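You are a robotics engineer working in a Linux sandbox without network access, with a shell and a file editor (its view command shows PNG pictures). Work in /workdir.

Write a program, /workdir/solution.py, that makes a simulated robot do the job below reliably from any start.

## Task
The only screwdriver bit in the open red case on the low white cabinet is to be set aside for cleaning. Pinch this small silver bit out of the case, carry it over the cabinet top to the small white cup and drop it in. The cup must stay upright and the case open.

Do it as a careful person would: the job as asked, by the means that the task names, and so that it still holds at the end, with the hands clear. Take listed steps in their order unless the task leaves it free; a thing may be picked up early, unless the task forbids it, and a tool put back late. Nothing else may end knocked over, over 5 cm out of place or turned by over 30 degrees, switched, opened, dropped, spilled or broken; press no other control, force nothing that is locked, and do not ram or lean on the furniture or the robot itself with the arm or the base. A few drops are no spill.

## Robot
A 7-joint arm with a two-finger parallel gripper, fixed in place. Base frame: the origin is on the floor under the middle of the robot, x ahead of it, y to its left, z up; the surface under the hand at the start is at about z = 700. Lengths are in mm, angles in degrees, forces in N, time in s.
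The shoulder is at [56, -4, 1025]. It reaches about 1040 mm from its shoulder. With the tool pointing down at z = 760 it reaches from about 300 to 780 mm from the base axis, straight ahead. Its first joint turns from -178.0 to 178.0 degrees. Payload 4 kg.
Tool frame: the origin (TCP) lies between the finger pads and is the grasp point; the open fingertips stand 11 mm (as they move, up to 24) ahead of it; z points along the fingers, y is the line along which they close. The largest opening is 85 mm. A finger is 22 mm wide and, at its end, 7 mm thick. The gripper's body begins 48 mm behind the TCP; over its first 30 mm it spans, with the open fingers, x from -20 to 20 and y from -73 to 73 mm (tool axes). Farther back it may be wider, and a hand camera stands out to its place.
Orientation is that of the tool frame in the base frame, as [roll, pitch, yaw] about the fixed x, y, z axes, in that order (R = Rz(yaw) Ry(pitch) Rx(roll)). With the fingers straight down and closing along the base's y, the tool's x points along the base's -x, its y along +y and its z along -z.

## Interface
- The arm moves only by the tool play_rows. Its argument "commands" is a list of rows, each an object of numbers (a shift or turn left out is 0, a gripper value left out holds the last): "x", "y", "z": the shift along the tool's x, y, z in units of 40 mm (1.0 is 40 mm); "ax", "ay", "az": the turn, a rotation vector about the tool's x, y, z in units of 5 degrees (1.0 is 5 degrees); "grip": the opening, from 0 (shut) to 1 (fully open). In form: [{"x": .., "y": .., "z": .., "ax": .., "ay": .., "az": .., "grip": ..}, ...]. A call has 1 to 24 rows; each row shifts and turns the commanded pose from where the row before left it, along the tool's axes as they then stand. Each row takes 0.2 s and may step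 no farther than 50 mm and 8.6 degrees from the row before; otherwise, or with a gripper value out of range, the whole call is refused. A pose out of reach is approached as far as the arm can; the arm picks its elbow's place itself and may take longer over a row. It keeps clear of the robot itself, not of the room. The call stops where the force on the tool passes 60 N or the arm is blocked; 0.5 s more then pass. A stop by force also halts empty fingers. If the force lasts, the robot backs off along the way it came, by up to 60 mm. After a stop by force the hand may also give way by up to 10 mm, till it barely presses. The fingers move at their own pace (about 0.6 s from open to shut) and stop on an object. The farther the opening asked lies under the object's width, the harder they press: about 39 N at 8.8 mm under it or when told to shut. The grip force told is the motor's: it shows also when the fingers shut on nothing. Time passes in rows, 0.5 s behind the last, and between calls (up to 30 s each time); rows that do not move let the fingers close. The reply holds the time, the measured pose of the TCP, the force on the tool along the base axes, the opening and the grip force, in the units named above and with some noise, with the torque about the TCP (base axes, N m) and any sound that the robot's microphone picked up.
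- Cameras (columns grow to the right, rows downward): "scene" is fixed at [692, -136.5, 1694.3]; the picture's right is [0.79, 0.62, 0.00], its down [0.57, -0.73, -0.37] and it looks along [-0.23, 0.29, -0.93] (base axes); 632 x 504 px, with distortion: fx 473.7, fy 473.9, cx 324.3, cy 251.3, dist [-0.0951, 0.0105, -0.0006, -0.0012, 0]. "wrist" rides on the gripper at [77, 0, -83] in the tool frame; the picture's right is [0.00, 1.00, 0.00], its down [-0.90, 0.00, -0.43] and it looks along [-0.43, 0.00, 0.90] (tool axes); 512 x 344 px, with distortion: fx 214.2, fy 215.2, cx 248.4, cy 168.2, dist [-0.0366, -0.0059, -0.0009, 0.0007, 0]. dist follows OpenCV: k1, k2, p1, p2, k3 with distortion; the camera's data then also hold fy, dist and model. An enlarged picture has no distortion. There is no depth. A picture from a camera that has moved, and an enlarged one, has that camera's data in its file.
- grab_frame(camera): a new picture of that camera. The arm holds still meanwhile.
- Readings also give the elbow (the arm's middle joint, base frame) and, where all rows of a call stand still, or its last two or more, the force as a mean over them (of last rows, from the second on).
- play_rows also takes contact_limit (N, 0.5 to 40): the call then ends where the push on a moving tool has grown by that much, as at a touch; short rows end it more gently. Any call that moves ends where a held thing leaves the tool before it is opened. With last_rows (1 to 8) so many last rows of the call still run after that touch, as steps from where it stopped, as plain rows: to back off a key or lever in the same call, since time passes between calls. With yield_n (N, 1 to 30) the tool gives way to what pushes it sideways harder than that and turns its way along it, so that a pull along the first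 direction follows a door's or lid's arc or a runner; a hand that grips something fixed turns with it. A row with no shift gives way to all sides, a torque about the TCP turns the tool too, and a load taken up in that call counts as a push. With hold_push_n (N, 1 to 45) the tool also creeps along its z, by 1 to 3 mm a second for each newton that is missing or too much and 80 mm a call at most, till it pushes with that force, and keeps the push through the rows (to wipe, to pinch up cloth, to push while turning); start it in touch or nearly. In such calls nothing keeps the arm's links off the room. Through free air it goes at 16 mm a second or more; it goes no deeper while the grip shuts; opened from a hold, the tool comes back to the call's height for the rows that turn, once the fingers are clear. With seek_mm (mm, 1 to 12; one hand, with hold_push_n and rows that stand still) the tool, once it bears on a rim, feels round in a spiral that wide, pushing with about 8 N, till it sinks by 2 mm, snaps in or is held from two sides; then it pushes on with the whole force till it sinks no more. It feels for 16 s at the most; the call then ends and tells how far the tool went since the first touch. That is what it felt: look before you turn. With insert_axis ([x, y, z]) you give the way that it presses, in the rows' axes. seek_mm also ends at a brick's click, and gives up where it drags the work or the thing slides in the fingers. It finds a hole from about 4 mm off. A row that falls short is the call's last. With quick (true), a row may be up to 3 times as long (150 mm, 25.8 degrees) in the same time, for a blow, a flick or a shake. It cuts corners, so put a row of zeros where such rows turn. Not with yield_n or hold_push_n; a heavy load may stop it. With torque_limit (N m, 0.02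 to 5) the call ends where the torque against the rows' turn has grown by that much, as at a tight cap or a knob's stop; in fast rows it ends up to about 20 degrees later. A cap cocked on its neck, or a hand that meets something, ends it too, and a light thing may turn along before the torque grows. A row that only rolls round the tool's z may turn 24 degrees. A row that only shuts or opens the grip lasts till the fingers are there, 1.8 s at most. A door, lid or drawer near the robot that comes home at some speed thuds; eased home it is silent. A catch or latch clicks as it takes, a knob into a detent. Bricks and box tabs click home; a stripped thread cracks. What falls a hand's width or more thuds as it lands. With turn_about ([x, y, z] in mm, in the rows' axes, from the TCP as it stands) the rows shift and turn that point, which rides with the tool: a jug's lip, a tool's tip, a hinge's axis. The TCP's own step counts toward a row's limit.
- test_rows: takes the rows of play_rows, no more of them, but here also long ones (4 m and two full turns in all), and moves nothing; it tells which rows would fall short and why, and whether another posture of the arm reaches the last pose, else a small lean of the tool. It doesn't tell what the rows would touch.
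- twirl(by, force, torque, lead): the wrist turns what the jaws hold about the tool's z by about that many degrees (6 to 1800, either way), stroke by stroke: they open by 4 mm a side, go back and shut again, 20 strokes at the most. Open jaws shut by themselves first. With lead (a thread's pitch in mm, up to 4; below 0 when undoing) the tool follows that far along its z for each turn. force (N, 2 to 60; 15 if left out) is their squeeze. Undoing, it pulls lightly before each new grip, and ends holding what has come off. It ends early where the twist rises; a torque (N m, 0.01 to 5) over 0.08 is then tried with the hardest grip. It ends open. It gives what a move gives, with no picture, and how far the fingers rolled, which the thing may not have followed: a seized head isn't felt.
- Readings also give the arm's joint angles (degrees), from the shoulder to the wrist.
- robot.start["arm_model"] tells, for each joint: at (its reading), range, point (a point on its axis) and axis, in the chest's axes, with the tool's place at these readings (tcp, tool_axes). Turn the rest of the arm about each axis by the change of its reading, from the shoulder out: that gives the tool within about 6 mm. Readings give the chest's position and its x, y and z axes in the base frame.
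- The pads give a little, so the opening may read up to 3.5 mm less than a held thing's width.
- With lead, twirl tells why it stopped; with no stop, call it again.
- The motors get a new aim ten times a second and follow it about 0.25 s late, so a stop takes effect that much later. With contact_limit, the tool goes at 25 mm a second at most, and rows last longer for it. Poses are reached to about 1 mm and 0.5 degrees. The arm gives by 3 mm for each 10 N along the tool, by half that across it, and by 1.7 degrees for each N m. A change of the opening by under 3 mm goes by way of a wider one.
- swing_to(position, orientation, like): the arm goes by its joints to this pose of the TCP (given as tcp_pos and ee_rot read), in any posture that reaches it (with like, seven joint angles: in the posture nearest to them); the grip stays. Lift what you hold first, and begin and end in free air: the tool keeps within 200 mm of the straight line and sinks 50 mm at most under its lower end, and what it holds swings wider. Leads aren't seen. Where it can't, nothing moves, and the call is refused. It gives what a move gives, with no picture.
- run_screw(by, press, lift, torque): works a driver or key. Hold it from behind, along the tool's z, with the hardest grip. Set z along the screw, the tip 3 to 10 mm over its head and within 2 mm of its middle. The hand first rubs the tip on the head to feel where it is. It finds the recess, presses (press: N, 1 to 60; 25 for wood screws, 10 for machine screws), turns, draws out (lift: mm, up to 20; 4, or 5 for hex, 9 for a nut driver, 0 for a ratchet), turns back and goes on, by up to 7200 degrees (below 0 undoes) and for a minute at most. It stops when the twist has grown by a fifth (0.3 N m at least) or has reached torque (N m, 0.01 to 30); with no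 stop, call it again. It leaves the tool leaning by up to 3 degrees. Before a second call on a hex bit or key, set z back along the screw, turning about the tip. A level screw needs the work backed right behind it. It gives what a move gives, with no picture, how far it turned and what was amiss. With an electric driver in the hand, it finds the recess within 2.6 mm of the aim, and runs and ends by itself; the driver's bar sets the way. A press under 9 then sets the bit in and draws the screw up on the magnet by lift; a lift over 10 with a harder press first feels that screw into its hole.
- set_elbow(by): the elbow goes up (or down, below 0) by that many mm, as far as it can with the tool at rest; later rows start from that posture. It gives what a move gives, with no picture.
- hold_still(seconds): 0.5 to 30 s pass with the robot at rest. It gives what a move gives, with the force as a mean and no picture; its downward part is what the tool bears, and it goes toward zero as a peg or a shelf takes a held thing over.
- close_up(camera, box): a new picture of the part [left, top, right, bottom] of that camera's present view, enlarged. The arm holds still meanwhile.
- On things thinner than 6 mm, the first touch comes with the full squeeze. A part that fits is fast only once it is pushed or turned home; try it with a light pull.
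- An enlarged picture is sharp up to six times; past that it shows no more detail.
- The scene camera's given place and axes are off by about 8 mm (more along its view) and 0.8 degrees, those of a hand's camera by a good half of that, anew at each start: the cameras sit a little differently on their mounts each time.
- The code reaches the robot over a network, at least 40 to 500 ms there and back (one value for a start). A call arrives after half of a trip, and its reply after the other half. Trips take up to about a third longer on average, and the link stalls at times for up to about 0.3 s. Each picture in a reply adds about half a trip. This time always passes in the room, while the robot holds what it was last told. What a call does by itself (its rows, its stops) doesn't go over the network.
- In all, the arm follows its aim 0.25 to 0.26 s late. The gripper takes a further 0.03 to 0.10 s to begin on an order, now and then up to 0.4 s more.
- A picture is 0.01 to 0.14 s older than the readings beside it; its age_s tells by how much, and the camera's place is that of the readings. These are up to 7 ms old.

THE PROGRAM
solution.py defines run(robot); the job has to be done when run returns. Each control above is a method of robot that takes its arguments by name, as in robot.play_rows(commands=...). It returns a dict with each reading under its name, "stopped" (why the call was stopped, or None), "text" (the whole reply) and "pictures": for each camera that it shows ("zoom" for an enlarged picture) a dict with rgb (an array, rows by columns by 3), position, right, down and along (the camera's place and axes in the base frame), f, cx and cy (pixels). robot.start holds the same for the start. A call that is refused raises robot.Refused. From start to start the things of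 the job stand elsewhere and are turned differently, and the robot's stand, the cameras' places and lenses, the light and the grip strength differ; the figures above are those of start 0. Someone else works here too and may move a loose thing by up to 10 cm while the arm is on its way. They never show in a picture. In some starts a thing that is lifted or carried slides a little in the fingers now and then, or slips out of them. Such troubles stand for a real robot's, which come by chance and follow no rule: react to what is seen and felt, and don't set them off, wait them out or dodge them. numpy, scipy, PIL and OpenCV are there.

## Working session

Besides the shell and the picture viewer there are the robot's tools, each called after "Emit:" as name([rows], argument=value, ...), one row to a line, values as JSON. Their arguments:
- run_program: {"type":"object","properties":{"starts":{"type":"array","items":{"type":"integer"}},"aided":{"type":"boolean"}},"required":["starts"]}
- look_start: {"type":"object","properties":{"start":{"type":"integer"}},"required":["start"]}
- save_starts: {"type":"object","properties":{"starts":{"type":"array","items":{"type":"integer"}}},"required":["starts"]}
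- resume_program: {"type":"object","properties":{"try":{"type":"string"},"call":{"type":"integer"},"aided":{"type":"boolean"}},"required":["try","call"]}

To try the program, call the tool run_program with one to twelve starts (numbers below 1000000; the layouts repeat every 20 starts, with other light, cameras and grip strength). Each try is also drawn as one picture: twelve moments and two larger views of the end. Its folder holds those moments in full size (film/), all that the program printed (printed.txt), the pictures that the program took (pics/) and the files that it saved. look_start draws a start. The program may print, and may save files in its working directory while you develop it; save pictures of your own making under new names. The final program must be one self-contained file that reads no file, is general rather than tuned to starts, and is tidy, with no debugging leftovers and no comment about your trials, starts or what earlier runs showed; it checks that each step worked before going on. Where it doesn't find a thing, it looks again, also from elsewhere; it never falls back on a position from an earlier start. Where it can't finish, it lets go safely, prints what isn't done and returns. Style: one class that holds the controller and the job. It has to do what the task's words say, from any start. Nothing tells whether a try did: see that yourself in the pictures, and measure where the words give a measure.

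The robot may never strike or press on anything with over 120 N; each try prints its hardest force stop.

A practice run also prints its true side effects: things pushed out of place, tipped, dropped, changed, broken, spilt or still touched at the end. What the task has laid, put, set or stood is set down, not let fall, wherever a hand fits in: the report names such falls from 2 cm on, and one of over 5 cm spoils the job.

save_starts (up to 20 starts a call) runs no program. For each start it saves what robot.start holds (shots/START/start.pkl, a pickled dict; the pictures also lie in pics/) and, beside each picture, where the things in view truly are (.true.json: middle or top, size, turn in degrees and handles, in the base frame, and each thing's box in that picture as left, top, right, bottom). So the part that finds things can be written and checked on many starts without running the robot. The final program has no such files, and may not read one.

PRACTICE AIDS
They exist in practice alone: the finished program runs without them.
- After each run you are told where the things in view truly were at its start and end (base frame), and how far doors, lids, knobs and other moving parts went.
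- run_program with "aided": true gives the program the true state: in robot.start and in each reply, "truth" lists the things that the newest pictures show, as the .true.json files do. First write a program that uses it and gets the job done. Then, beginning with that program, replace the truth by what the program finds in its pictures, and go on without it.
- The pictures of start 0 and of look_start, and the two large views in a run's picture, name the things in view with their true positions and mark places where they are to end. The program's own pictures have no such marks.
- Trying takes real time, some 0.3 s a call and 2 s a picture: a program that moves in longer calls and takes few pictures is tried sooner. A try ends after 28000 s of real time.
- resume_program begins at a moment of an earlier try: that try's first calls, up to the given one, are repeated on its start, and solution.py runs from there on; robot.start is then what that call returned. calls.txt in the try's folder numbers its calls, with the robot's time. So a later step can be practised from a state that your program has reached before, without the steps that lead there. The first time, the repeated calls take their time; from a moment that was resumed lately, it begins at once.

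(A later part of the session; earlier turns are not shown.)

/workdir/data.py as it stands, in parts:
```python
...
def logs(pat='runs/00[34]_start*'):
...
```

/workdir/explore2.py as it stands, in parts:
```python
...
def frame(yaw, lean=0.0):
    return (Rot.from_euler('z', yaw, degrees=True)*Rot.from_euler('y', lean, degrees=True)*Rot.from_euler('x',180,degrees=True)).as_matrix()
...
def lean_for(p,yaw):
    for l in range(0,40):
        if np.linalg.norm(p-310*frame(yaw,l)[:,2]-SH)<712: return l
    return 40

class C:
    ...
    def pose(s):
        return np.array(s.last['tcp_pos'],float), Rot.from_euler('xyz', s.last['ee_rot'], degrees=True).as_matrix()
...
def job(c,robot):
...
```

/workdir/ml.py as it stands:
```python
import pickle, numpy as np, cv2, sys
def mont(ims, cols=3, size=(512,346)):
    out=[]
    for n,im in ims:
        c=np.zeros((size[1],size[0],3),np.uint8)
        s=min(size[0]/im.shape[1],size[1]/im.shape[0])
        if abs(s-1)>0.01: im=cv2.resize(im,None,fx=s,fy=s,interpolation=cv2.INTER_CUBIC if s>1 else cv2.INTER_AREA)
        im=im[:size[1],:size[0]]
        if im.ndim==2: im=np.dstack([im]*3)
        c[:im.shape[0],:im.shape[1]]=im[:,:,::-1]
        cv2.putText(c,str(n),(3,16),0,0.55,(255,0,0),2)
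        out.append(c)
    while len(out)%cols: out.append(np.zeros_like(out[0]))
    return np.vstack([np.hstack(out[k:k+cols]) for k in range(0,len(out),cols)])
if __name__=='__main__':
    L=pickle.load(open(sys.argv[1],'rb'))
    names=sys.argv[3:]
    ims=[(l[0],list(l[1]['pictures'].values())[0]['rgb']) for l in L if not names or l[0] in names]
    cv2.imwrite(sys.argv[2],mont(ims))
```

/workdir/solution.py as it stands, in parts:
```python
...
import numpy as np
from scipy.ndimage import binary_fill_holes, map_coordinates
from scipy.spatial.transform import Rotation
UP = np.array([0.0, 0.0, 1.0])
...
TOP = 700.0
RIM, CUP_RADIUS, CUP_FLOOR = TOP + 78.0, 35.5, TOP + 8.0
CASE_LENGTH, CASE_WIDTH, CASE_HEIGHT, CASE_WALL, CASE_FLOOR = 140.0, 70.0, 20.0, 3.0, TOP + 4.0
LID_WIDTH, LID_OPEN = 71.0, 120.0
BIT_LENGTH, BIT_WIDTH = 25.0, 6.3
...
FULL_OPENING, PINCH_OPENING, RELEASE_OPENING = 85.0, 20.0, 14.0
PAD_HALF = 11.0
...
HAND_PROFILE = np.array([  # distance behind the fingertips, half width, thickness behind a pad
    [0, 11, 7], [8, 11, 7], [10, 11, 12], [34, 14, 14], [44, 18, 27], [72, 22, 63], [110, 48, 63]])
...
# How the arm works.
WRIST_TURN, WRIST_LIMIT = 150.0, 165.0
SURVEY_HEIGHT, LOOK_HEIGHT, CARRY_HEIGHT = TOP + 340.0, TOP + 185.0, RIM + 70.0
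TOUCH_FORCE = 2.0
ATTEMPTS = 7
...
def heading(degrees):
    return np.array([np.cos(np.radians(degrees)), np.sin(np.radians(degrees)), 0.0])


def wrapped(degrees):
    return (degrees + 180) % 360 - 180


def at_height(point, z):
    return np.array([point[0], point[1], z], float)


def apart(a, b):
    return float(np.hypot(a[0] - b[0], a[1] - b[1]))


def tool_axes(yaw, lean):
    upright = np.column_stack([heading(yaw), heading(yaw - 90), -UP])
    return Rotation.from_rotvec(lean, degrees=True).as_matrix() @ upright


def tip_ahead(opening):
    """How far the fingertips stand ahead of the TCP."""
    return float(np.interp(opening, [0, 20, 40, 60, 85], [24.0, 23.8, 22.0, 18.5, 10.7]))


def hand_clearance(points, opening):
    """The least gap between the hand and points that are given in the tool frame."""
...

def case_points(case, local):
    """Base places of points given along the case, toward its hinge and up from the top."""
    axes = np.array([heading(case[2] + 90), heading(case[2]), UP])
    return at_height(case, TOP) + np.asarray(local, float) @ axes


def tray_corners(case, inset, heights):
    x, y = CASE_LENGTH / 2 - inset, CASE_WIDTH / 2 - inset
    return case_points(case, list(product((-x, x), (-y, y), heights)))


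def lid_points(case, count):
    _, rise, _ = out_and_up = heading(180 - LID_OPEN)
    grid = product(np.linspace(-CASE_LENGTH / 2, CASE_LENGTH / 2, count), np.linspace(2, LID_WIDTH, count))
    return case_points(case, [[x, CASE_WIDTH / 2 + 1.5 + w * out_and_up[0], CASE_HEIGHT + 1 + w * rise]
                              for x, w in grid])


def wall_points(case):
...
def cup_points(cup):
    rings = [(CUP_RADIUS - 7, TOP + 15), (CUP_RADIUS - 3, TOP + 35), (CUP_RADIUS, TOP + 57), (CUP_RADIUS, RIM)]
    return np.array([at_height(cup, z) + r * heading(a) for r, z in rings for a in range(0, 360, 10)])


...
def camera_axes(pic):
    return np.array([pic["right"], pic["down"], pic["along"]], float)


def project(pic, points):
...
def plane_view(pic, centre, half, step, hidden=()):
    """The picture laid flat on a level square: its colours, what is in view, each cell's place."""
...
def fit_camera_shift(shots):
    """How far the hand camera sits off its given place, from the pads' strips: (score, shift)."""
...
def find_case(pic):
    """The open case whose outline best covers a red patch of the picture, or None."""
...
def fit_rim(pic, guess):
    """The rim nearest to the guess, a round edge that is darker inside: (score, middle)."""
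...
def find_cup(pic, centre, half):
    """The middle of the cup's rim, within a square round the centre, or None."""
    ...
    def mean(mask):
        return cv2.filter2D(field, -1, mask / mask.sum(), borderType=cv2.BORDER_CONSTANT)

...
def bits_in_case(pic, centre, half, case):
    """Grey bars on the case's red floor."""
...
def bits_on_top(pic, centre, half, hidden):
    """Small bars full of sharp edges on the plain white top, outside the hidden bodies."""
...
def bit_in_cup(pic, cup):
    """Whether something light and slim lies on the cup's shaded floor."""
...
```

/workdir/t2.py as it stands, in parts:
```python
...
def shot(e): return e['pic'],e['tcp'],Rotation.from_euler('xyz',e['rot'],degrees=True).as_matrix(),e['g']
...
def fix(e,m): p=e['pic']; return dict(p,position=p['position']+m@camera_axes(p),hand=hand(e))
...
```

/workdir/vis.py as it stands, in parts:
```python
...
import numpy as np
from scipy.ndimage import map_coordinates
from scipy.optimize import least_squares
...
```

```bash
cd /workdir && cp solution.py vision_v1.py && python - <<'EOF'
s=open('vision_v1.py').read()
s=s.replace("from scipy.ndimage import binary_fill_holes, map_coordinates","from scipy.ndimage import map_coordinates")
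s=s.replace('''    _, rise, _ = out_and_up = heading(180 - LID_OPEN)
    grid = product(np.linspace(-CASE_LENGTH / 2, CASE_LENGTH / 2, count), np.linspace(2, LID_WIDTH, count))
    return case_points(case, [[x, CASE_WIDTH / 2 + 1.5 + w * out_and_up[0], CASE_HEIGHT + 1 + w * rise]
                              for x, w in grid])
''','''    out, rise, _ = heading(180 - LID_OPEN)
    grid = product(np.linspace(-CASE_LENGTH / 2, CASE_LENGTH / 2, count), np.linspace(2, LID_WIDTH, count))
    return case_points(case, [[x, CASE_WIDTH / 2 + 1.5 + w * out, CASE_HEIGHT + 1 + w * rise] for x, w in grid])
''')
s=s.replace('''WRIST_TURN, WRIST_LIMIT = 150.0, 165.0
SURVEY_HEIGHT, LOOK_HEIGHT, CARRY_HEIGHT = TOP + 340.0, TOP + 185.0, RIM + 70.0
''','''SHOULDER, HAND_LENGTH, EASY_REACH = np.array([60.0, 0.0, 1025.0]), 310.0, 712.0
WRIST_TURN, WRIST_LIMIT = 150.0, 165.0
LOOKOUT_RADIUS, LOOKOUT_BEARINGS = 500.0, (0, 35, -35, 70, -70)
SURVEY_HEIGHT, LOOK_HEIGHT, CARRY_HEIGHT = TOP + 340.0, TOP + 185.0, RIM + 65.0
''')
s=s.replace('''def tip_ahead(opening):''','''def bearing(place):
    return float(np.degrees(np.arctan2(place[1] - SHOULDER[1], place[0] - SHOULDER[0])))


def reach_lean(tcp, yaw):
    """The least outward lean that brings the pose within easy reach, with the fingertips kept level."""
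    outward = heading(bearing(tcp))
    way = outward - 0.9 * heading(yaw + 90) * (outward @ heading(yaw + 90))
    for degrees in range(40):
        lean = degrees * np.cross(way, UP) / np.linalg.norm(way)
        if np.linalg.norm(tcp - HAND_LENGTH * tool_axes(yaw, lean)[:, 2] - SHOULDER) < EASY_REACH:
            break
    return lean


def tool_frame(reading):
    return np.array(reading["tcp_pos"], float), Rotation.from_euler("xyz", reading["ee_rot"], degrees=True).as_matrix()


def box_corners(middle, halves):
    return middle + np.array(list(product((-1, 1), repeat=3))) * halves


def tip_ahead(opening):''')
s=s.replace('''def case_points(case, local):''','''def finger_bodies(tcp, axes, opening):
    """The two fingers as convex pieces, a little oversize."""
    bodies = []
    for side in (-1, 1):
        levels = [list(product((-half - 1, half + 1), side * (opening / 2 + np.array([-1.5, thick + 2])),
                               [tip_ahead(opening) + 1.5 - behind])) for behind, half, thick in HAND_PROFILE]
        bodies += [tcp + np.array(a + b) @ axes.T for a, b in zip(levels, levels[1:])]
    return bodies


def case_points(case, local):''')
s+='''

# ---------------------------------------------------------------- planning

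def plan_pinch(middle, direction, floor, obstacles, near_yaw):
    """The pinch that best keeps the hand off the obstacles: (gap, fingertips' place, yaw, opening)."""
    obstacles = obstacles[np.linalg.norm(obstacles - middle, axis=1) < 200]
    plans = []
    for turn, flip in product((0, -15, 15, -30, 30, 90), (0, 180)):
        wrist = wrapped(direction + turn + flip - bearing(middle))
        if abs(wrist) > WRIST_LIMIT:
            continue
        yaw = bearing(middle) + wrist
        axes = tool_axes(yaw, reach_lean(at_height(middle, floor + 60), yaw))
        span = BIT_WIDTH * abs(np.cos(np.radians(turn))) + BIT_LENGTH * abs(np.sin(np.radians(turn)))
        for slack, shift, offset in product((14, 8), (0, -5, 5, -10, 10), (0, -0.3, 0.3)):
            opening = span + slack
            tips = at_height(middle, floor) + shift * heading(yaw) + offset * slack * heading(yaw + 90)
            gap = hand_clearance((obstacles - tips) @ axes + tip_ahead(opening) * UP, opening)
            cost = (abs(turn) / 30 + abs(shift) / 8 + 2 * abs(offset) + (14 - slack) / 8
                    + abs(yaw - near_yaw) / 200)
            plans.append((min(gap, 2) * 2 + min(gap, 5) / 2 - cost, gap, tips, yaw, opening))
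    return max(plans, key=lambda plan: plan[0])[1:]


# ---------------------------------------------------------------- the controller and the job

class BitToCup:
    """Drives the arm and does the job."""

    def __init__(self, robot):
        self.robot, self.reading = robot, robot.start
        self.camera_shift = np.zeros(3)
        self.case = self.cup = self.taken_from = self.lost_at = None
        self.clutter = np.zeros((0, 3))
        self.false_bits = []

    # The arm.

    @property
    def tcp(self):
        return tool_frame(self.reading)[0]

    @property
    def holding(self):
        return self.reading["grasp_force"] > 10 and self.reading["grip_width"] > 2.5

    def posture(self):
        """The tool's present yaw and lean."""
        tcp, axes = tool_frame(self.reading)
        pivot = np.cross(axes[:, 2], UP)
        lean = np.degrees(np.arccos(np.clip(-axes[2, 2], -1, 1))) * pivot / max(np.linalg.norm(pivot), 1e-9)
        x, y, _ = Rotation.from_rotvec(-lean, degrees=True).apply(axes[:, 0])
        return bearing(tcp) + wrapped(np.degrees(np.arctan2(y, x)) - bearing(tcp)), lean

    def move(self, tcp, yaw=None, lean=None, step=30.0, **limits):
        """Goes straight to a pose and tells whether nothing stopped the arm."""
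        yaw = self.posture()[0] if yaw is None else yaw
        lean = reach_lean(tcp, yaw) if lean is None else lean
        start, goal = np.hstack([self.tcp, *self.posture()]), np.hstack([tcp, yaw, lean])
        count = 1 + int(max(np.linalg.norm((goal - start)[:3]) / step, np.linalg.norm((goal - start)[3:]) / 7))
        path = [(pose[:3], tool_axes(pose[3], pose[4:])) for pose in np.linspace(start, goal, count + 1)]
        rows = []
        for (place, axes), (next_place, next_axes) in zip(path, path[1:]):
            shift = (next_place - place) @ axes / 40
            turn = Rotation.from_matrix(axes.T @ next_axes).as_rotvec(degrees=True) / 5
            rows.append(dict(zip(("x", "y", "z", "ax", "ay", "az"), map(float, (*shift, *turn)))))
        for first in range(0, count, 24):
            self.reading = self.robot.play_rows(commands=rows[first:first + 24], **limits)
            if self.reading["stopped"]:
                return False
        return True

    def feel(self, tcp, yaw, lean, step=5.0):
        """Goes gently to a pose and tells whether it got there without a touch."""
        return self.move(tcp, yaw, lean, step, contact_limit=TOUCH_FORCE)

    def rise(self, height=CARRY_HEIGHT):
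        """Draws the fingers back along their own line, clear of whatever they were in."""
        tcp, axes = tool_frame(self.reading)
        if tcp[2] < height - 10:
            self.move(tcp + axes[:, 2] * (height - tcp[2]) / axes[2, 2], *self.posture(), step=20.0)

    def travel(self, tcp, yaw=None, lean=None):
        """Goes over everything on the top to a pose and tells whether nothing stopped the arm."""
        self.rise()
        yaw = bearing(tcp) + WRIST_TURN if yaw is None else yaw
        return self.move(tcp, yaw, lean)

    def grip(self, opening):
        self.reading = self.robot.play_rows(commands=[{"grip": float(opening / FULL_OPENING)}])

    # The cameras.

    def look(self, area=None):
        """A picture of the hand camera; an enlarged one of the area, if its corners are given."""
        tcp, axes = tool_frame(self.reading)
        if area is None:
            pic = self.robot.grab_frame(camera="wrist")["pictures"]["wrist"]
        else:
            first_tcp, first_axes = tool_frame(self.robot.start)
            first = self.robot.start["pictures"]["wrist"]
            pixels = project(first, first_tcp + (area - tcp) @ axes @ first_axes.T)
            box = np.clip([pixels.min(0), pixels.max(0)], 0, first["rgb"].shape[1::-1])
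            pic = self.robot.close_up(camera="wrist", box=box.astype(int).ravel().tolist())["pictures"]["zoom"]
        return dict(pic, position=pic["position"] + self.camera_shift @ camera_axes(pic),
                    hand=finger_bodies(tcp, axes, self.reading["grip_width"]))

    def look_at_scene(self):
        return self.robot.grab_frame(camera="scene")["pictures"]["scene"]

    def calibrate(self):
        """Finds how the hand camera sits on its mount and tells whether that worked."""
        shots = []
        for opening in (PINCH_OPENING, FULL_OPENING):
            self.grip(opening)
            tcp, axes = tool_frame(self.reading)
            pads = box_corners((PAD_HALF, 0, tip_ahead(opening) - 18), (10, opening / 2 + 20, 28))
            shots.append((self.look(tcp + pads @ axes.T), tcp, axes, self.reading["grip_width"]))
        score, shift = fit_camera_shift(shots)
        log('calib', score, shift)
        if score > 0.6:
            self.camera_shift += shift
        return score > 0.6

    # Finding things.

    def lookouts(self, first):
        """Visits high places from which the top can be seen, this one first."""
        for place in [first, *(SHOULDER + LOOKOUT_RADIUS * heading(a) for a in LOOKOUT_BEARINGS)]:
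            if apart(place, self.tcp) > 10 or self.tcp[2] < SURVEY_HEIGHT - 10:
                self.travel(at_height(place, SURVEY_HEIGHT))
            yield place

    def unfold(self):
        """Swings the arm, elbow up, to a place high over the things that the scene camera shows."""
        scene, ahead = self.robot.start["pictures"]["scene"], SHOULDER + LOOKOUT_RADIUS * heading(0)
        found = [thing for thing in (find_case(scene), find_cup(scene, ahead, 600)) if thing is not None]
        log('scene', found)
        tcp = at_height(np.mean(found or [ahead], axis=0), SURVEY_HEIGHT)
        yaw = bearing(tcp) + WRIST_TURN
        angles = Rotation.from_matrix(tool_axes(yaw, reach_lean(tcp, yaw))).as_euler("xyz", degrees=True)
        self.reading = self.robot.swing_to(position=tcp.tolist(), orientation=angles.tolist(),
                                           like=[bearing(tcp), 50, 0, 45, 0, 80, WRIST_TURN])
        if not any(self.calibrate() for _ in self.lookouts(tcp)):
            raise RuntimeError("the hand camera does not show the fingers")

    def survey(self):
        """Finds the case, the cup and what else lies on the top."""
        self.case = self.cup = None
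        for place in self.lookouts(self.tcp):
            for pic in (self.look(), None):
                if self.case is None or self.cup is None:
                    pic = pic or self.look_at_scene()
                    self.case = find_case(pic) if self.case is None else self.case
                    self.cup = find_cup(pic, place, 450) if self.cup is None else self.cup
                    log('survey', self.case, self.cup)
            if self.case is not None and self.cup is not None:
                return
        raise RuntimeError(f"the {'case' if self.case is None else 'cup'} was not found")

    def bits_in_view(self, pic, centre, half, in_case):
        if in_case:
            bits = bits_in_case(pic, centre, half, self.case)
        else:
            hidden = [cup_points(self.cup), tray_corners(self.case, 0, (0, CASE_HEIGHT)), lid_points(self.case, 2)]
            bits = bits_on_top(pic, centre, half, hidden)
        log('bits', in_case, bits)
        return [bit for bit in bits if all(apart(bit[1], place) > 15 for place in self.false_bits)]

    def find_bit(self):
        """Looks for the bit in the case: (middle, direction, whether it is in the case), or None."""
        for turn in (WRIST_TURN, WRIST_TURN - 60):
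            self.travel(at_height(self.case, LOOK_HEIGHT), bearing(self.case) + turn)
            pic = self.look()
            case = find_case(pic)
            log('case', case)
            if case is None:
                self.survey()
                continue
            self.case = case
            bits = self.bits_in_view(self.look(tray_corners(case, -10, (0, CASE_HEIGHT))), case, 85, True)
            if bits:
                return *bits[0][1:], True
        return None

    # The steps of the job.

    def pinch(self, middle, direction, in_case):
        """Closes in on the bit, pinches and lifts it, and tells whether it is in the fingers."""
        floor = CASE_FLOOR if in_case else TOP
        obstacles = np.vstack([wall_points(self.case), lid_points(self.case, 20), cup_points(self.cup), self.clutter])
        for distance in (110, 55, None):
            gap, tips, yaw, opening = plan_pinch(middle, direction, floor, obstacles, self.posture()[0])
            lean = reach_lean(at_height(middle, floor + 60), yaw)
            axis = tool_axes(yaw, lean)[:, 2]
            touch = tips - axis * tip_ahead(opening) + UP * PAD_HALF * np.sin(np.radians(np.linalg.norm(lean)))
            log('plan', gap, tips, yaw, opening, lean)
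            if distance is None:
                break
            if distance > 100:
                self.travel(touch - axis * distance, yaw)
                self.grip(opening)
            elif not self.feel(touch - axis * 32, yaw, lean):
                return False
            bits = self.bits_in_view(self.look(box_corners(middle, (38, 38, 0))), middle, 35, in_case)
            if not bits or apart(bits[0][1], middle) > 8:
                return False
            _, middle, direction = bits[0]
        self.move(touch - axis * 32, yaw, lean)
        if self.feel(touch - axis * 4, yaw, lean, 4.0):
            self.feel(touch + axis * 4, yaw, lean, 1.0)
        log('touch', self.tcp - touch, self.reading["stopped"], self.reading["force"])
        if self.tcp[2] > touch[2] + 3.5:
            return False
        self.taken_from = self.tcp, yaw, lean
        self.grip(0)
        self.rise()
        log('lifted', self.reading["grip_width"])
        return self.holding

    def carry(self):
        """Carries the bit over the top to the cup and tells whether it is still held."""
        self.travel(at_height(self.cup, CARRY_HEIGHT))
        return self.holding

    def rim_near(self, guess):
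        score, rim = fit_rim(self.look(), guess)
        log('rim', score, rim)
        return rim if score > 0.5 else None

    def enter_cup(self):
        """Brings the fingertips into the cup's mouth and tells whether they are there."""
        for height in (CARRY_HEIGHT, LOOK_HEIGHT + 30, CARRY_HEIGHT, SURVEY_HEIGHT):
            if not self.holding:
                return False
            if abs(self.tcp[2] - height) > 10:
                self.travel(at_height(self.cup, height))
            cup = find_cup(self.look(), self.cup, 130)
            log('cup', cup)
            if cup is None:
                continue
            self.cup = cup
            yaw = bearing(cup) + WRIST_TURN
            lean = reach_lean(cup + 65 * UP, yaw)
            axis = tool_axes(yaw, lean)[:, 2]
            self.travel(cup - axis * 65, yaw, lean)
            for depth in (-38, 8):
                cup = self.rim_near(self.cup)
                if cup is None or apart(cup, self.cup) > 8 or not self.feel(cup + axis * depth, yaw, lean):
                    break
                self.cup = cup
            else:
                cup = self.rim_near(self.cup)
                if cup is None or apart(cup, self.cup) < 8:
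                    return self.holding
        return False

    def bit_is_in_cup(self):
        for turn in (WRIST_TURN, WRIST_TURN - 60):
            yaw = bearing(self.cup) + turn
            self.travel(at_height(self.cup, CARRY_HEIGHT) - 45 * heading(yaw), yaw)
            if bit_in_cup(self.look(box_corners(self.cup - 35 * UP, (40, 40, 35))), self.cup):
                return True
        return False

    def do_job(self):
        self.unfold()
        self.survey()
        for _ in range(ATTEMPTS):
            bit = self.find_bit()
            if bit is None:
                raise RuntimeError("the bit was not found")
            if self.pinch(*bit) and self.carry() and self.enter_cup():
                self.grip(RELEASE_OPENING)
                if self.bit_is_in_cup():
                    return
            log('again', self.tcp, self.reading["grip_width"], self.reading["stopped"])
        raise RuntimeError("too many attempts")

    def run(self):
        try:
            self.do_job()
            print("Done: the bit is in the cup.")
        except (RuntimeError, self.robot.Refused) as trouble:
            print(f"Not done: the bit is not in the cup, because {trouble}.")
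        self.rise(LOOK_HEIGHT + 40)
        self.grip(FULL_OPENING)


def run(robot):
    BitToCup(robot).run()
'''
open('core.py','w').write(s)
EOF
cat > tail.py <<'EOF'


# ==== dev tail
import pickle, time
np.set_printoptions(precision=1, suppress=True, linewidth=200)
def _f(v):
    if isinstance(v,(float,np.floating)): return '%.2f'%v
    if isinstance(v,(list,tuple)): return '('+' '.join(map(_f,v))+')'
    return str(v)
_LOG=[]
def log(*a):
    _LOG.append(' '.join(map(_f,a)))
class _Proxy:
    def __init__(s,r): s.r=r; s.start=r.start; s.Refused=r.Refused; s.calls=[('start',{},r.start)]
    def __getattr__(s,n):
        def f(**k):
            o=getattr(s.r,n)(**k); s.calls.append((n,k,o))
            if o.get('stopped') and not ('contact_limit' in k and 'touch' in str(o['stopped']).lower()): log('  STOP',len(s.calls)-1,o['stopped'],np.array(o.get('tcp_pos')),o.get('grip_width'))
            if 'heard' in o.get('text',''): log('  HEARD',len(s.calls)-1,[l for l in o['text'].split('\n') if 'heard' in l])
            return o
        return f
def run(robot):
    p=_Proxy(robot); job=BitToCup(p)
    try: job.run()
    finally:
        pickle.dump(p.calls,open('calls.pkl','wb')); open('log.txt','w').write('\n'.join(_LOG)+'\n')
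        print('calls',len(p.calls),'clock',job.reading['clock'],[l for l in _LOG if l.startswith(('again','  HEARD'))])
EOF
cat core.py tail.py > solution.py && python - <<'EOF'
from solution import *
from explore2 import frame, lean_for
p=np.array([809,-37,767.]); yaw=146
l=reach_lean(p,yaw); print(l, lean_for(p,yaw)); print(tool_axes(yaw,l).round(3)*100); print(frame(yaw,lean_for(p,yaw))*100)
import pickle,time
st=pickle.load(open('shots/0/start.pkl','rb'))
class R: start=st
b=BitToCup(R); print(b.posture())
b.reading=dict(tcp_pos=p,ee_rot=Rotation.from_matrix(tool_axes(yaw,l)).as_euler('xyz',degrees=True)); print(b.posture())
import json
for n in range(20):
    st=pickle.load(open(f'shots/{n}/start.pkl','rb')); T={t['name']:t for t in json.load(open(f'shots/{n}/pics/000_scene.true.json'))['things']}
    t=time.time(); c=find_cup(st['pictures']['scene'],SHOULDER+500*heading(0),600); t1=time.time()-t
    k=find_case(st['pictures']['scene'])
    print(n,None if c is None else c-T['small white cup']['centre'],k,round(t1,1),round(time.time()-t-t1,1), T['small white cup']['centre'])
EOF
```

```text
[-4.6 -7.8  0. ] 9
[[-81.8  55.9  13.5]
 [ 55.3  82.9  -7.9]
 [-15.6   0.9 -98.8]]
[[-81.9  55.9  13. ]
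 [ 55.2  82.9  -8.7]
 [-15.6   0.  -98.8]]
(np.float64(180.0), array([-0.,  0.,  0.]))
(np.float64(146.00000000000003), array([-4.6, -7.8,  0. ]))
0 [-8.5 -3.  39. ] [831.1  -7.2 314. ] 0.8 0.5 [410.0, 266.0, 739.0]
1 [ 2.5 -1.  39. ] [841.1 -12.  314.5] 0.6 0.4 [642.0, 204.0, 739.0]
2 [-3.  -6.5 39. ] [771.5 -14.9 -44. ] 0.6 0.4 [575.0, 236.0, 739.0]
3 [-15.  15.  39.] [756.5  10.7 315. ] 0.6 0.5 [558.0, 271.0, 739.0]
4 [-4.5 -8.  39. ] [769.5 -13.5 314. ] 0.6 0.4 [517.0, 472.0, 739.0]
5 [-8.5  3.  39. ] [802.  -48.3 314. ] 0.6 0.5 [460.0, 164.0, 739.0]
6 [-1.  0. 39.] [767.9 -13.2 314. ] 0.7 0.5 [588.0, 262.0, 739.0]
7 [-3.  -1.5 39. ] [797.2  29.2 315.5] 0.6 0.5 [531.0, 374.0, 739.0]
8 [-15.5  -9.5  39. ] [749.8 -15.8 315.5] 0.6 0.4 [533.0, 272.0, 739.0]
9 [-1.  2. 39.] [763.7  -5.  314.5] 0.6 0.6 [596.0, 271.0, 739.0]
10 [ 3. -9. 39.] [774.7 -14.2 -44.5] 0.6 0.5 [525.0, 231.0, 739.0]
11 [13. -8. 39.] None 0.7 0.6 [638.0, 287.0, 739.0]
12 [ 4.5  0.5 39. ] [809.   24.1 314. ] 0.8 0.5 [511.0, 326.0, 739.0]
13 [-18.5  -3.5  39. ] [752.3 -14.3 315. ] 0.7 0.4 [416.0, 200.0, 739.0]
14 [-9.  1. 39.] [796.9  28.1 314.5] 0.7 0.5 [600.0, 318.0, 739.0]
15 [  0.5 -22.   39. ] [771.9 -22.5 315. ] 0.6 0.5 [612.0, 497.0, 739.0]
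16 [-19.   8.  39.] [752.    1.2 314.5] 0.7 0.5 [698.0, 434.0, 739.0]
17 [-2.5  6.  39. ] [804.4 -37.2 -45. ] 0.7 0.6 [597.0, 424.0, 739.0]
18 [-11. -15.  39.] [793.9  15.7 314. ] 0.7 0.6 [623.0, 414.0, 739.0]
19 [13.5  8.  39. ] [783.6  -0.9 314. ] 0.7 0.7 [406.0, 228.0, 739.0]
```

Emit:
run_program(starts=[100,105,111,116])

```text
start 100: the program ran to its end; ended at 65 s after 38 calls; force stops 0; side effects: driver bit was dropped, not set down; picture: runs/006_start100/film.png
truly, at the start (base frame, mm): driver bit middle [809.0, -37.0, 707.0], turned -124.0 degrees; small white cup middle [410.0, 266.0, 739.0], turned 106.0 degrees; power brick middle [453.0, 117.0, 715.0], turned -135.0 degrees
truly, at the end (base frame, mm): driver bit middle [830.0, 9.0, 707.0], turned 139.0 degrees; small white cup middle [410.0, 266.0, 739.0], turned 106.0 degrees; bit case lid middle [878.0, -46.0, 752.0], turned to 120.0 degrees (shut 0.0, open 120.0); bit case middle [839.0, -6.0, 710.0], turned -135.0 degrees; coiled cable middle [677.0, 6.0, 708.0]; drive cable middle [577.0, -117.0, 608.0]; power brick middle [453.0, 117.0, 715.0], turned -135.0 degrees
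truly, parts that move: bit case lid turns from 0 (shut) to 120 (open) degrees: 120 at the start, 120 to 120 on the way, 120 at the end
Not done: the bit is not in the cup, because the bit was not found.
calls 39 clock 65.0 ['again [ 867.4 -324.4 1009.9] 5.90 None', '  HEARD 38 (heard: thud)']

start 105: the program ran to its end; ended at 60 s after 34 calls; force stops 0; side effects: none; picture: runs/006_start105/film.png
truly, at the start (base frame, mm): driver bit middle [774.0, -72.0, 707.0], turned -124.0 degrees; small white cup middle [460.0, 164.0, 739.0], turned 48.0 degrees; drive cable middle [542.0, -152.0, 608.0]; power brick middle [417.0, 81.0, 715.0], turned -135.0 degrees; coiled cable middle [642.0, -29.0, 708.0]
truly, at the end (base frame, mm): driver bit middle [462.0, 158.0, 711.0], turned 136.0 degrees; small white cup middle [460.0, 164.0, 739.0], turned 48.0 degrees; power brick middle [417.0, 81.0, 715.0], turned -135.0 degrees; coiled cable middle [642.0, -29.0, 708.0]; bit case middle [804.0, -41.0, 710.0], turned -135.0 degrees; thin lead middle [479.0, -91.0, 582.0]; drive cable middle [542.0, -152.0, 608.0]; bit case lid middle [844.0, -80.0, 752.0], turned to 120.0 degrees (shut 0.0, open 120.0)
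truly, parts that move: bit case lid turns from 0 (shut) to 120 (open) degrees: 120 at the start, 120 to 120 on the way, 120 at the end
Done: the bit is in the cup.
calls 35 clock 59.6 []

start 111: the program ran to its end; ended at 50 s after 36 calls; force stops 0; side effects: none; picture: runs/006_start111/film.png
truly, at the start (base frame, mm): driver bit middle [774.0, -1.0, 707.0], turned -124.0 degrees; small white cup middle [638.0, 287.0, 739.0], turned 42.0 degrees; power brick middle [417.0, 152.0, 715.0], turned -135.0 degrees
truly, at the end (base frame, mm): driver bit middle [642.0, 287.0, 711.0], turned -93.0 degrees; small white cup middle [638.0, 287.0, 739.0], turned 42.0 degrees; coiled cable middle [642.0, 41.0, 708.0]; bit case middle [804.0, 29.0, 710.0], turned -135.0 degrees; power brick middle [417.0, 152.0, 715.0], turned -135.0 degrees; bit case lid middle [843.0, -11.0, 752.0], turned to 120.0 degrees (shut 0.0, open 120.0)
truly, parts that move: bit case lid turns from 0 (shut) to 120 (open) degrees: 120 at the start, 120 to 120 on the way, 120 at the end
Done: the bit is in the cup.
calls 37 clock 50.2 []

start 116: the program ran to its end; ended at 54 s after 34 calls; force stops 0; side effects: none; picture: runs/006_start116/film.png
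truly, at the start (base frame, mm): driver bit middle [739.0, -37.0, 707.0], turned -124.0 degrees; small white cup middle [698.0, 434.0, 739.0], turned 92.0 degrees; power brick middle [382.0, 117.0, 715.0], turned -135.0 degrees
truly, at the end (base frame, mm): driver bit middle [704.0, 437.0, 711.0], turned -72.0 degrees; small white cup middle [698.0, 434.0, 739.0], turned 92.0 degrees
truly, parts that move: bit case lid turns from 0 (shut) to 120 (open) degrees: 120 at the start, 120 to 120 on the way, 120 at the end
Done: the bit is in the cup.
calls 35 clock 53.5 []
```

```bash
cd /workdir && cat runs/006_start100/log.txt; cat runs/006_start100/calls.txt | cut -c1-200; ls runs/006_start100/pics; cat runs/006_start105/log.txt
```

```text
scene ([855.8 -29.4 314. ] [423.5 246.5 778. ])
calib 1.00 [ 2.5 -2.   5.8]
survey [843.8 -11.5 313.5] None
survey [843.8 -11.5 313.5] None
survey [843.8 -11.5 313.5] [ 870.5 -325.   778. ]
case [839.1  -8.3 315. ]
bits True ((0.68 [807.1 -37.  709. ] 147.58))
plan 2.31 [809.4 -33.5 704. ] 147.58 20.30 [-3.9 -7.   0. ]
bits True ((0.78 [807.2 -36.4 709. ] 146.27))
plan 3.21 [809.6 -32.9 704. ] 146.27 20.30 [-4.  -6.9  0. ]
bits True ((0.77 [806.3 -35.4 709. ] 146.97))
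plan 3.27 [808.6 -31.9 704. ] 146.97 20.30 [-4. -7.  0.]
  STOP 20 stopped in row 9: the force on the tool changed by as much as was asked; the commanded pose now lies on the row's line, as far along as the tool got [805.6 -30.6 729.5] 20.50
touch [-0.1 -0.3  0.4] stopped in row 9: the force on the tool changed by as much as was asked; the commanded pose now lies on the row's line, as far along as the tool got (0.40 -0.50 0.80)
lifted 5.90
cup None
cup None
cup None
cup None
again [ 867.4 -324.4 1009.9] 5.90 None
case [840.4  -8.9 315. ]
bits True ()
case [836.5  -7.3 315. ]
bits True ()
  HEARD 38 (heard: thud)
1 4.2 s swing_to
2 5.8 s play_rows
3 6.1 s close_up
4 7.6 s play_rows
5 7.9 s close_up
6 12.2 s grab_frame
7 13.7 s grab_frame
8 16.2 s play_rows
9 16.5 s grab_frame
10 20.5 s play_rows
11 20.8 s grab_frame
12 21.5 s close_up
13 23.8 s play_rows
14 25.2 s play_rows
15 25.5 s close_up
16 29.8 s play_rows
17 30.1 s close_up
18 31.5 s play_rows
19 33.9 s play_rows
20 36.4 s play_rows
21 37.6 s play_rows
22 39.7 s play_rows
23 43.0 s play_rows
24 43.2 s grab_frame
25 45.3 s play_rows
26 45.5 s grab_frame
27 47.5 s play_rows
28 47.8 s grab_frame
29 51.6 s play_rows
30 51.9 s grab_frame
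31 55.8 s play_rows
32 56.1 s grab_frame
33 56.8 s close_up
34 60.3 s play_rows
35 60.6 s grab_frame
36 61.3 s close_up
37 63.3 s play_rows
38 65.0 s play_rows
000_scene.json
000_scene.png
000_wrist.json
000_wrist.png
004_zoom.json
004_zoom.png
006_zoom.json
006_zoom.png
007_wrist.json
007_wrist.png
009_scene.json
009_scene.png
011_wrist.json
011_wrist.png
014_wrist.json
014_wrist.png
015_zoom.json
015_zoom.png
018_zoom.json
018_zoom.png
021_zoom.json
021_zoom.png
030_wrist.json
030_wrist.png
032_wrist.json
032_wrist.png
034_wrist.json
034_wrist.png
037_wrist.json
037_wrist.png
039_wrist.json
039_wrist.png
040_zoom.json
040_zoom.png
043_wrist.json
043_wrist.png
044_zoom.json
044_zoom.png
scene ([786.6 -57.2 315. ] [447.  145.5 778. ])
calib 1.00 [-3.5  2.6 -5.8]
survey [801.5 -50.3 -44. ] None
survey [801.5 -50.3 -44. ] [446.9 145.5 778. ]
case [803.1 -43.5 315. ]
bits True ((0.74 [770.3 -71.9 709. ] 146.52))
plan 2.81 [772.6 -68.4 704. ] 146.52 20.30 [-0.5 -0.9  0. ]
bits True ((0.79 [770.5 -71.2 709. ] 145.88))
plan 3.62 [772.9 -67.7 704. ] 145.88 20.30 [-0.5 -0.9  0. ]
bits True ((0.83 [771.  -70.6 709. ] 146.10))
plan 4.33 [773.3 -67.1 704. ] 146.10 20.30 [-0.5 -0.9  0. ]
  STOP 18 stopped in row 7: the force on the tool changed by as much as was asked; the commanded pose now lies on the row's line, as far along as the tool got [773.7 -66.8 728.1] 20.10
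touch [0.7 0.1 0.1] stopped in row 7: the force on the tool changed by as much as was asked; the commanded pose now lies on the row's line, as far along as the tool got (-0.10 0.00 1.40)
lifted 6.00
cup [459.9 162.5 778. ]
rim 0.80 [459.9 164.  778. ]
rim 0.81 [459.9 163.  778. ]
rim 0.71 [458.9 164.5 778. ]
```

View /workdir/runs/006_start100/film.png

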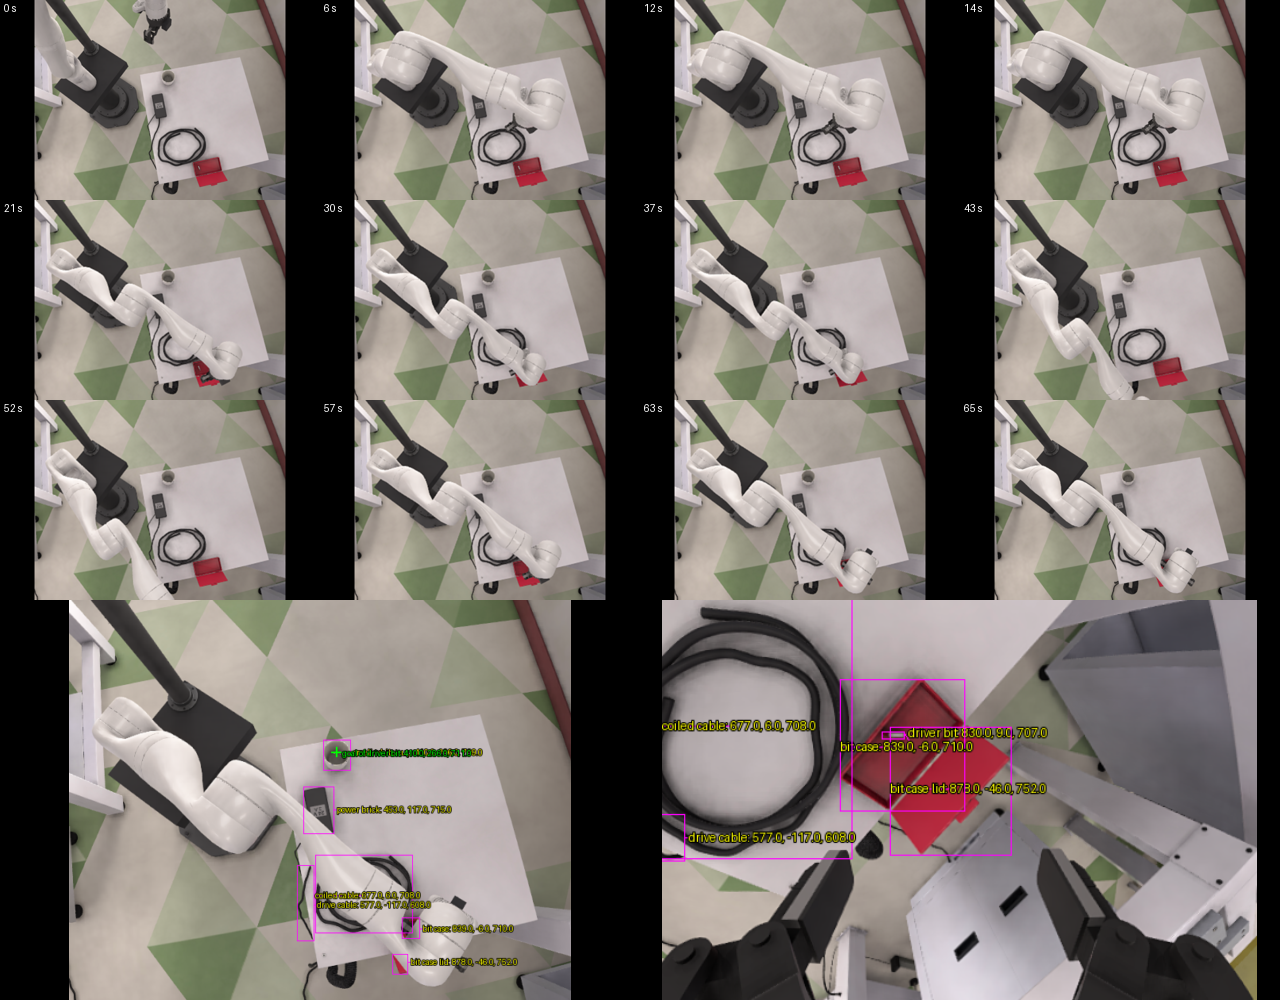

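```bash
cd /workdir && python - <<'EOF'
from ml import *
import cv2
ims=[(n,cv2.imread(f'runs/006_start100/pics/{n}.png')[:,:,::-1]) for n in ['007_wrist','011_wrist','030_wrist','014_wrist','015_zoom','018_zoom']]
cv2.imwrite('v/a.png',mont(ims))
EOF
```

```text
(no output)
```

View /workdir/v/a.png

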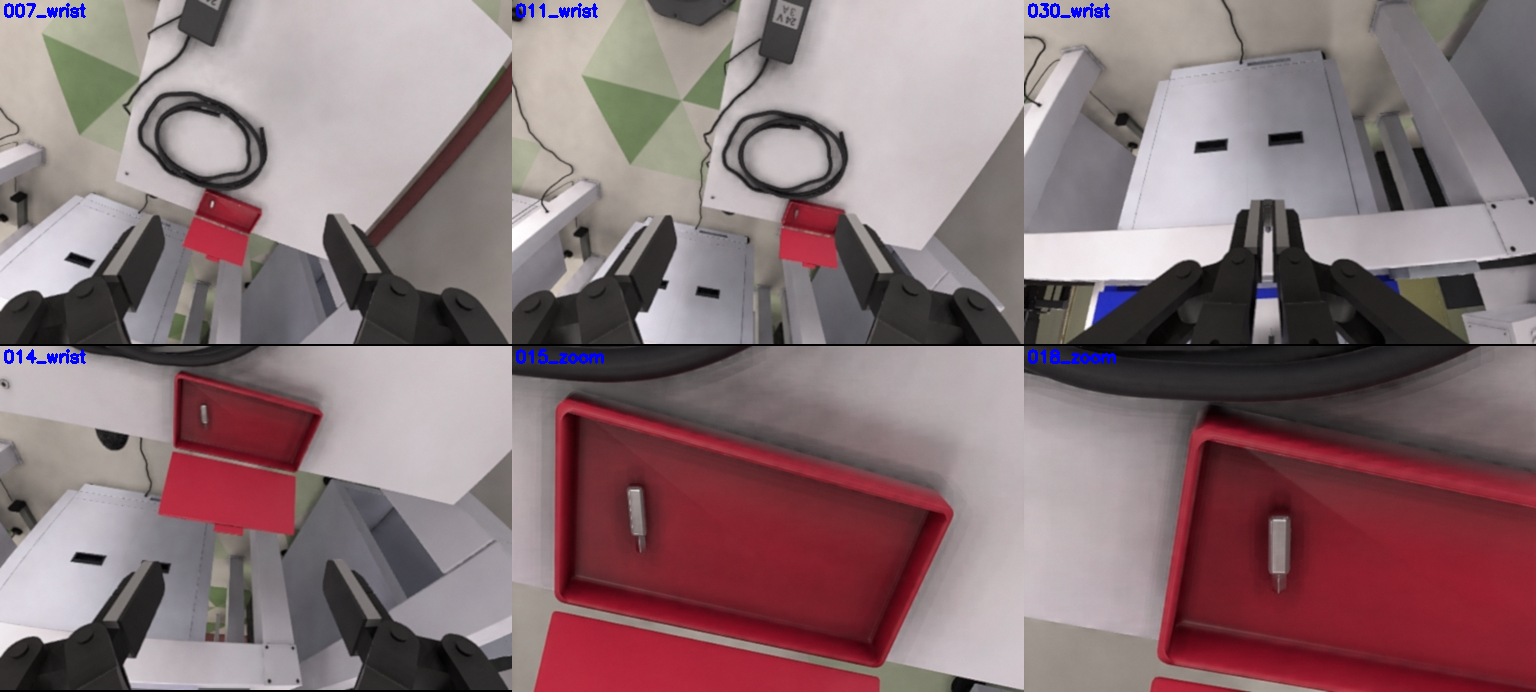

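```bash
cd /workdir && cat > t4.py <<'EOF'
from t2 import *
from ml import mont
D=logs('runs/005_*'); ims=[]
for n,d in D.items():
    sc,m=fit_camera_shift([shot(d['g85']),shot(d['b90_0'])])
    for i in (2,3,4):
        if f'look{i}' not in d: continue
        for k in (f'look{i}',f'b90_{i}',f'b48_{i}'):
            e=d[k]; t=e['T']['driver bit']; b=np.array(t['centre'])
            c,s,p=plane_view(fix(e,m),at_height(b,704),35,0.42)
            ims.append((f'{n} {k}',np.clip(c,0,255).astype(np.uint8)))
cv2.imwrite('v/a.png',mont(ims,9,(168,168)))
EOF
cp solution.py keep.py; python t4.py
```

```text
(no output)
```

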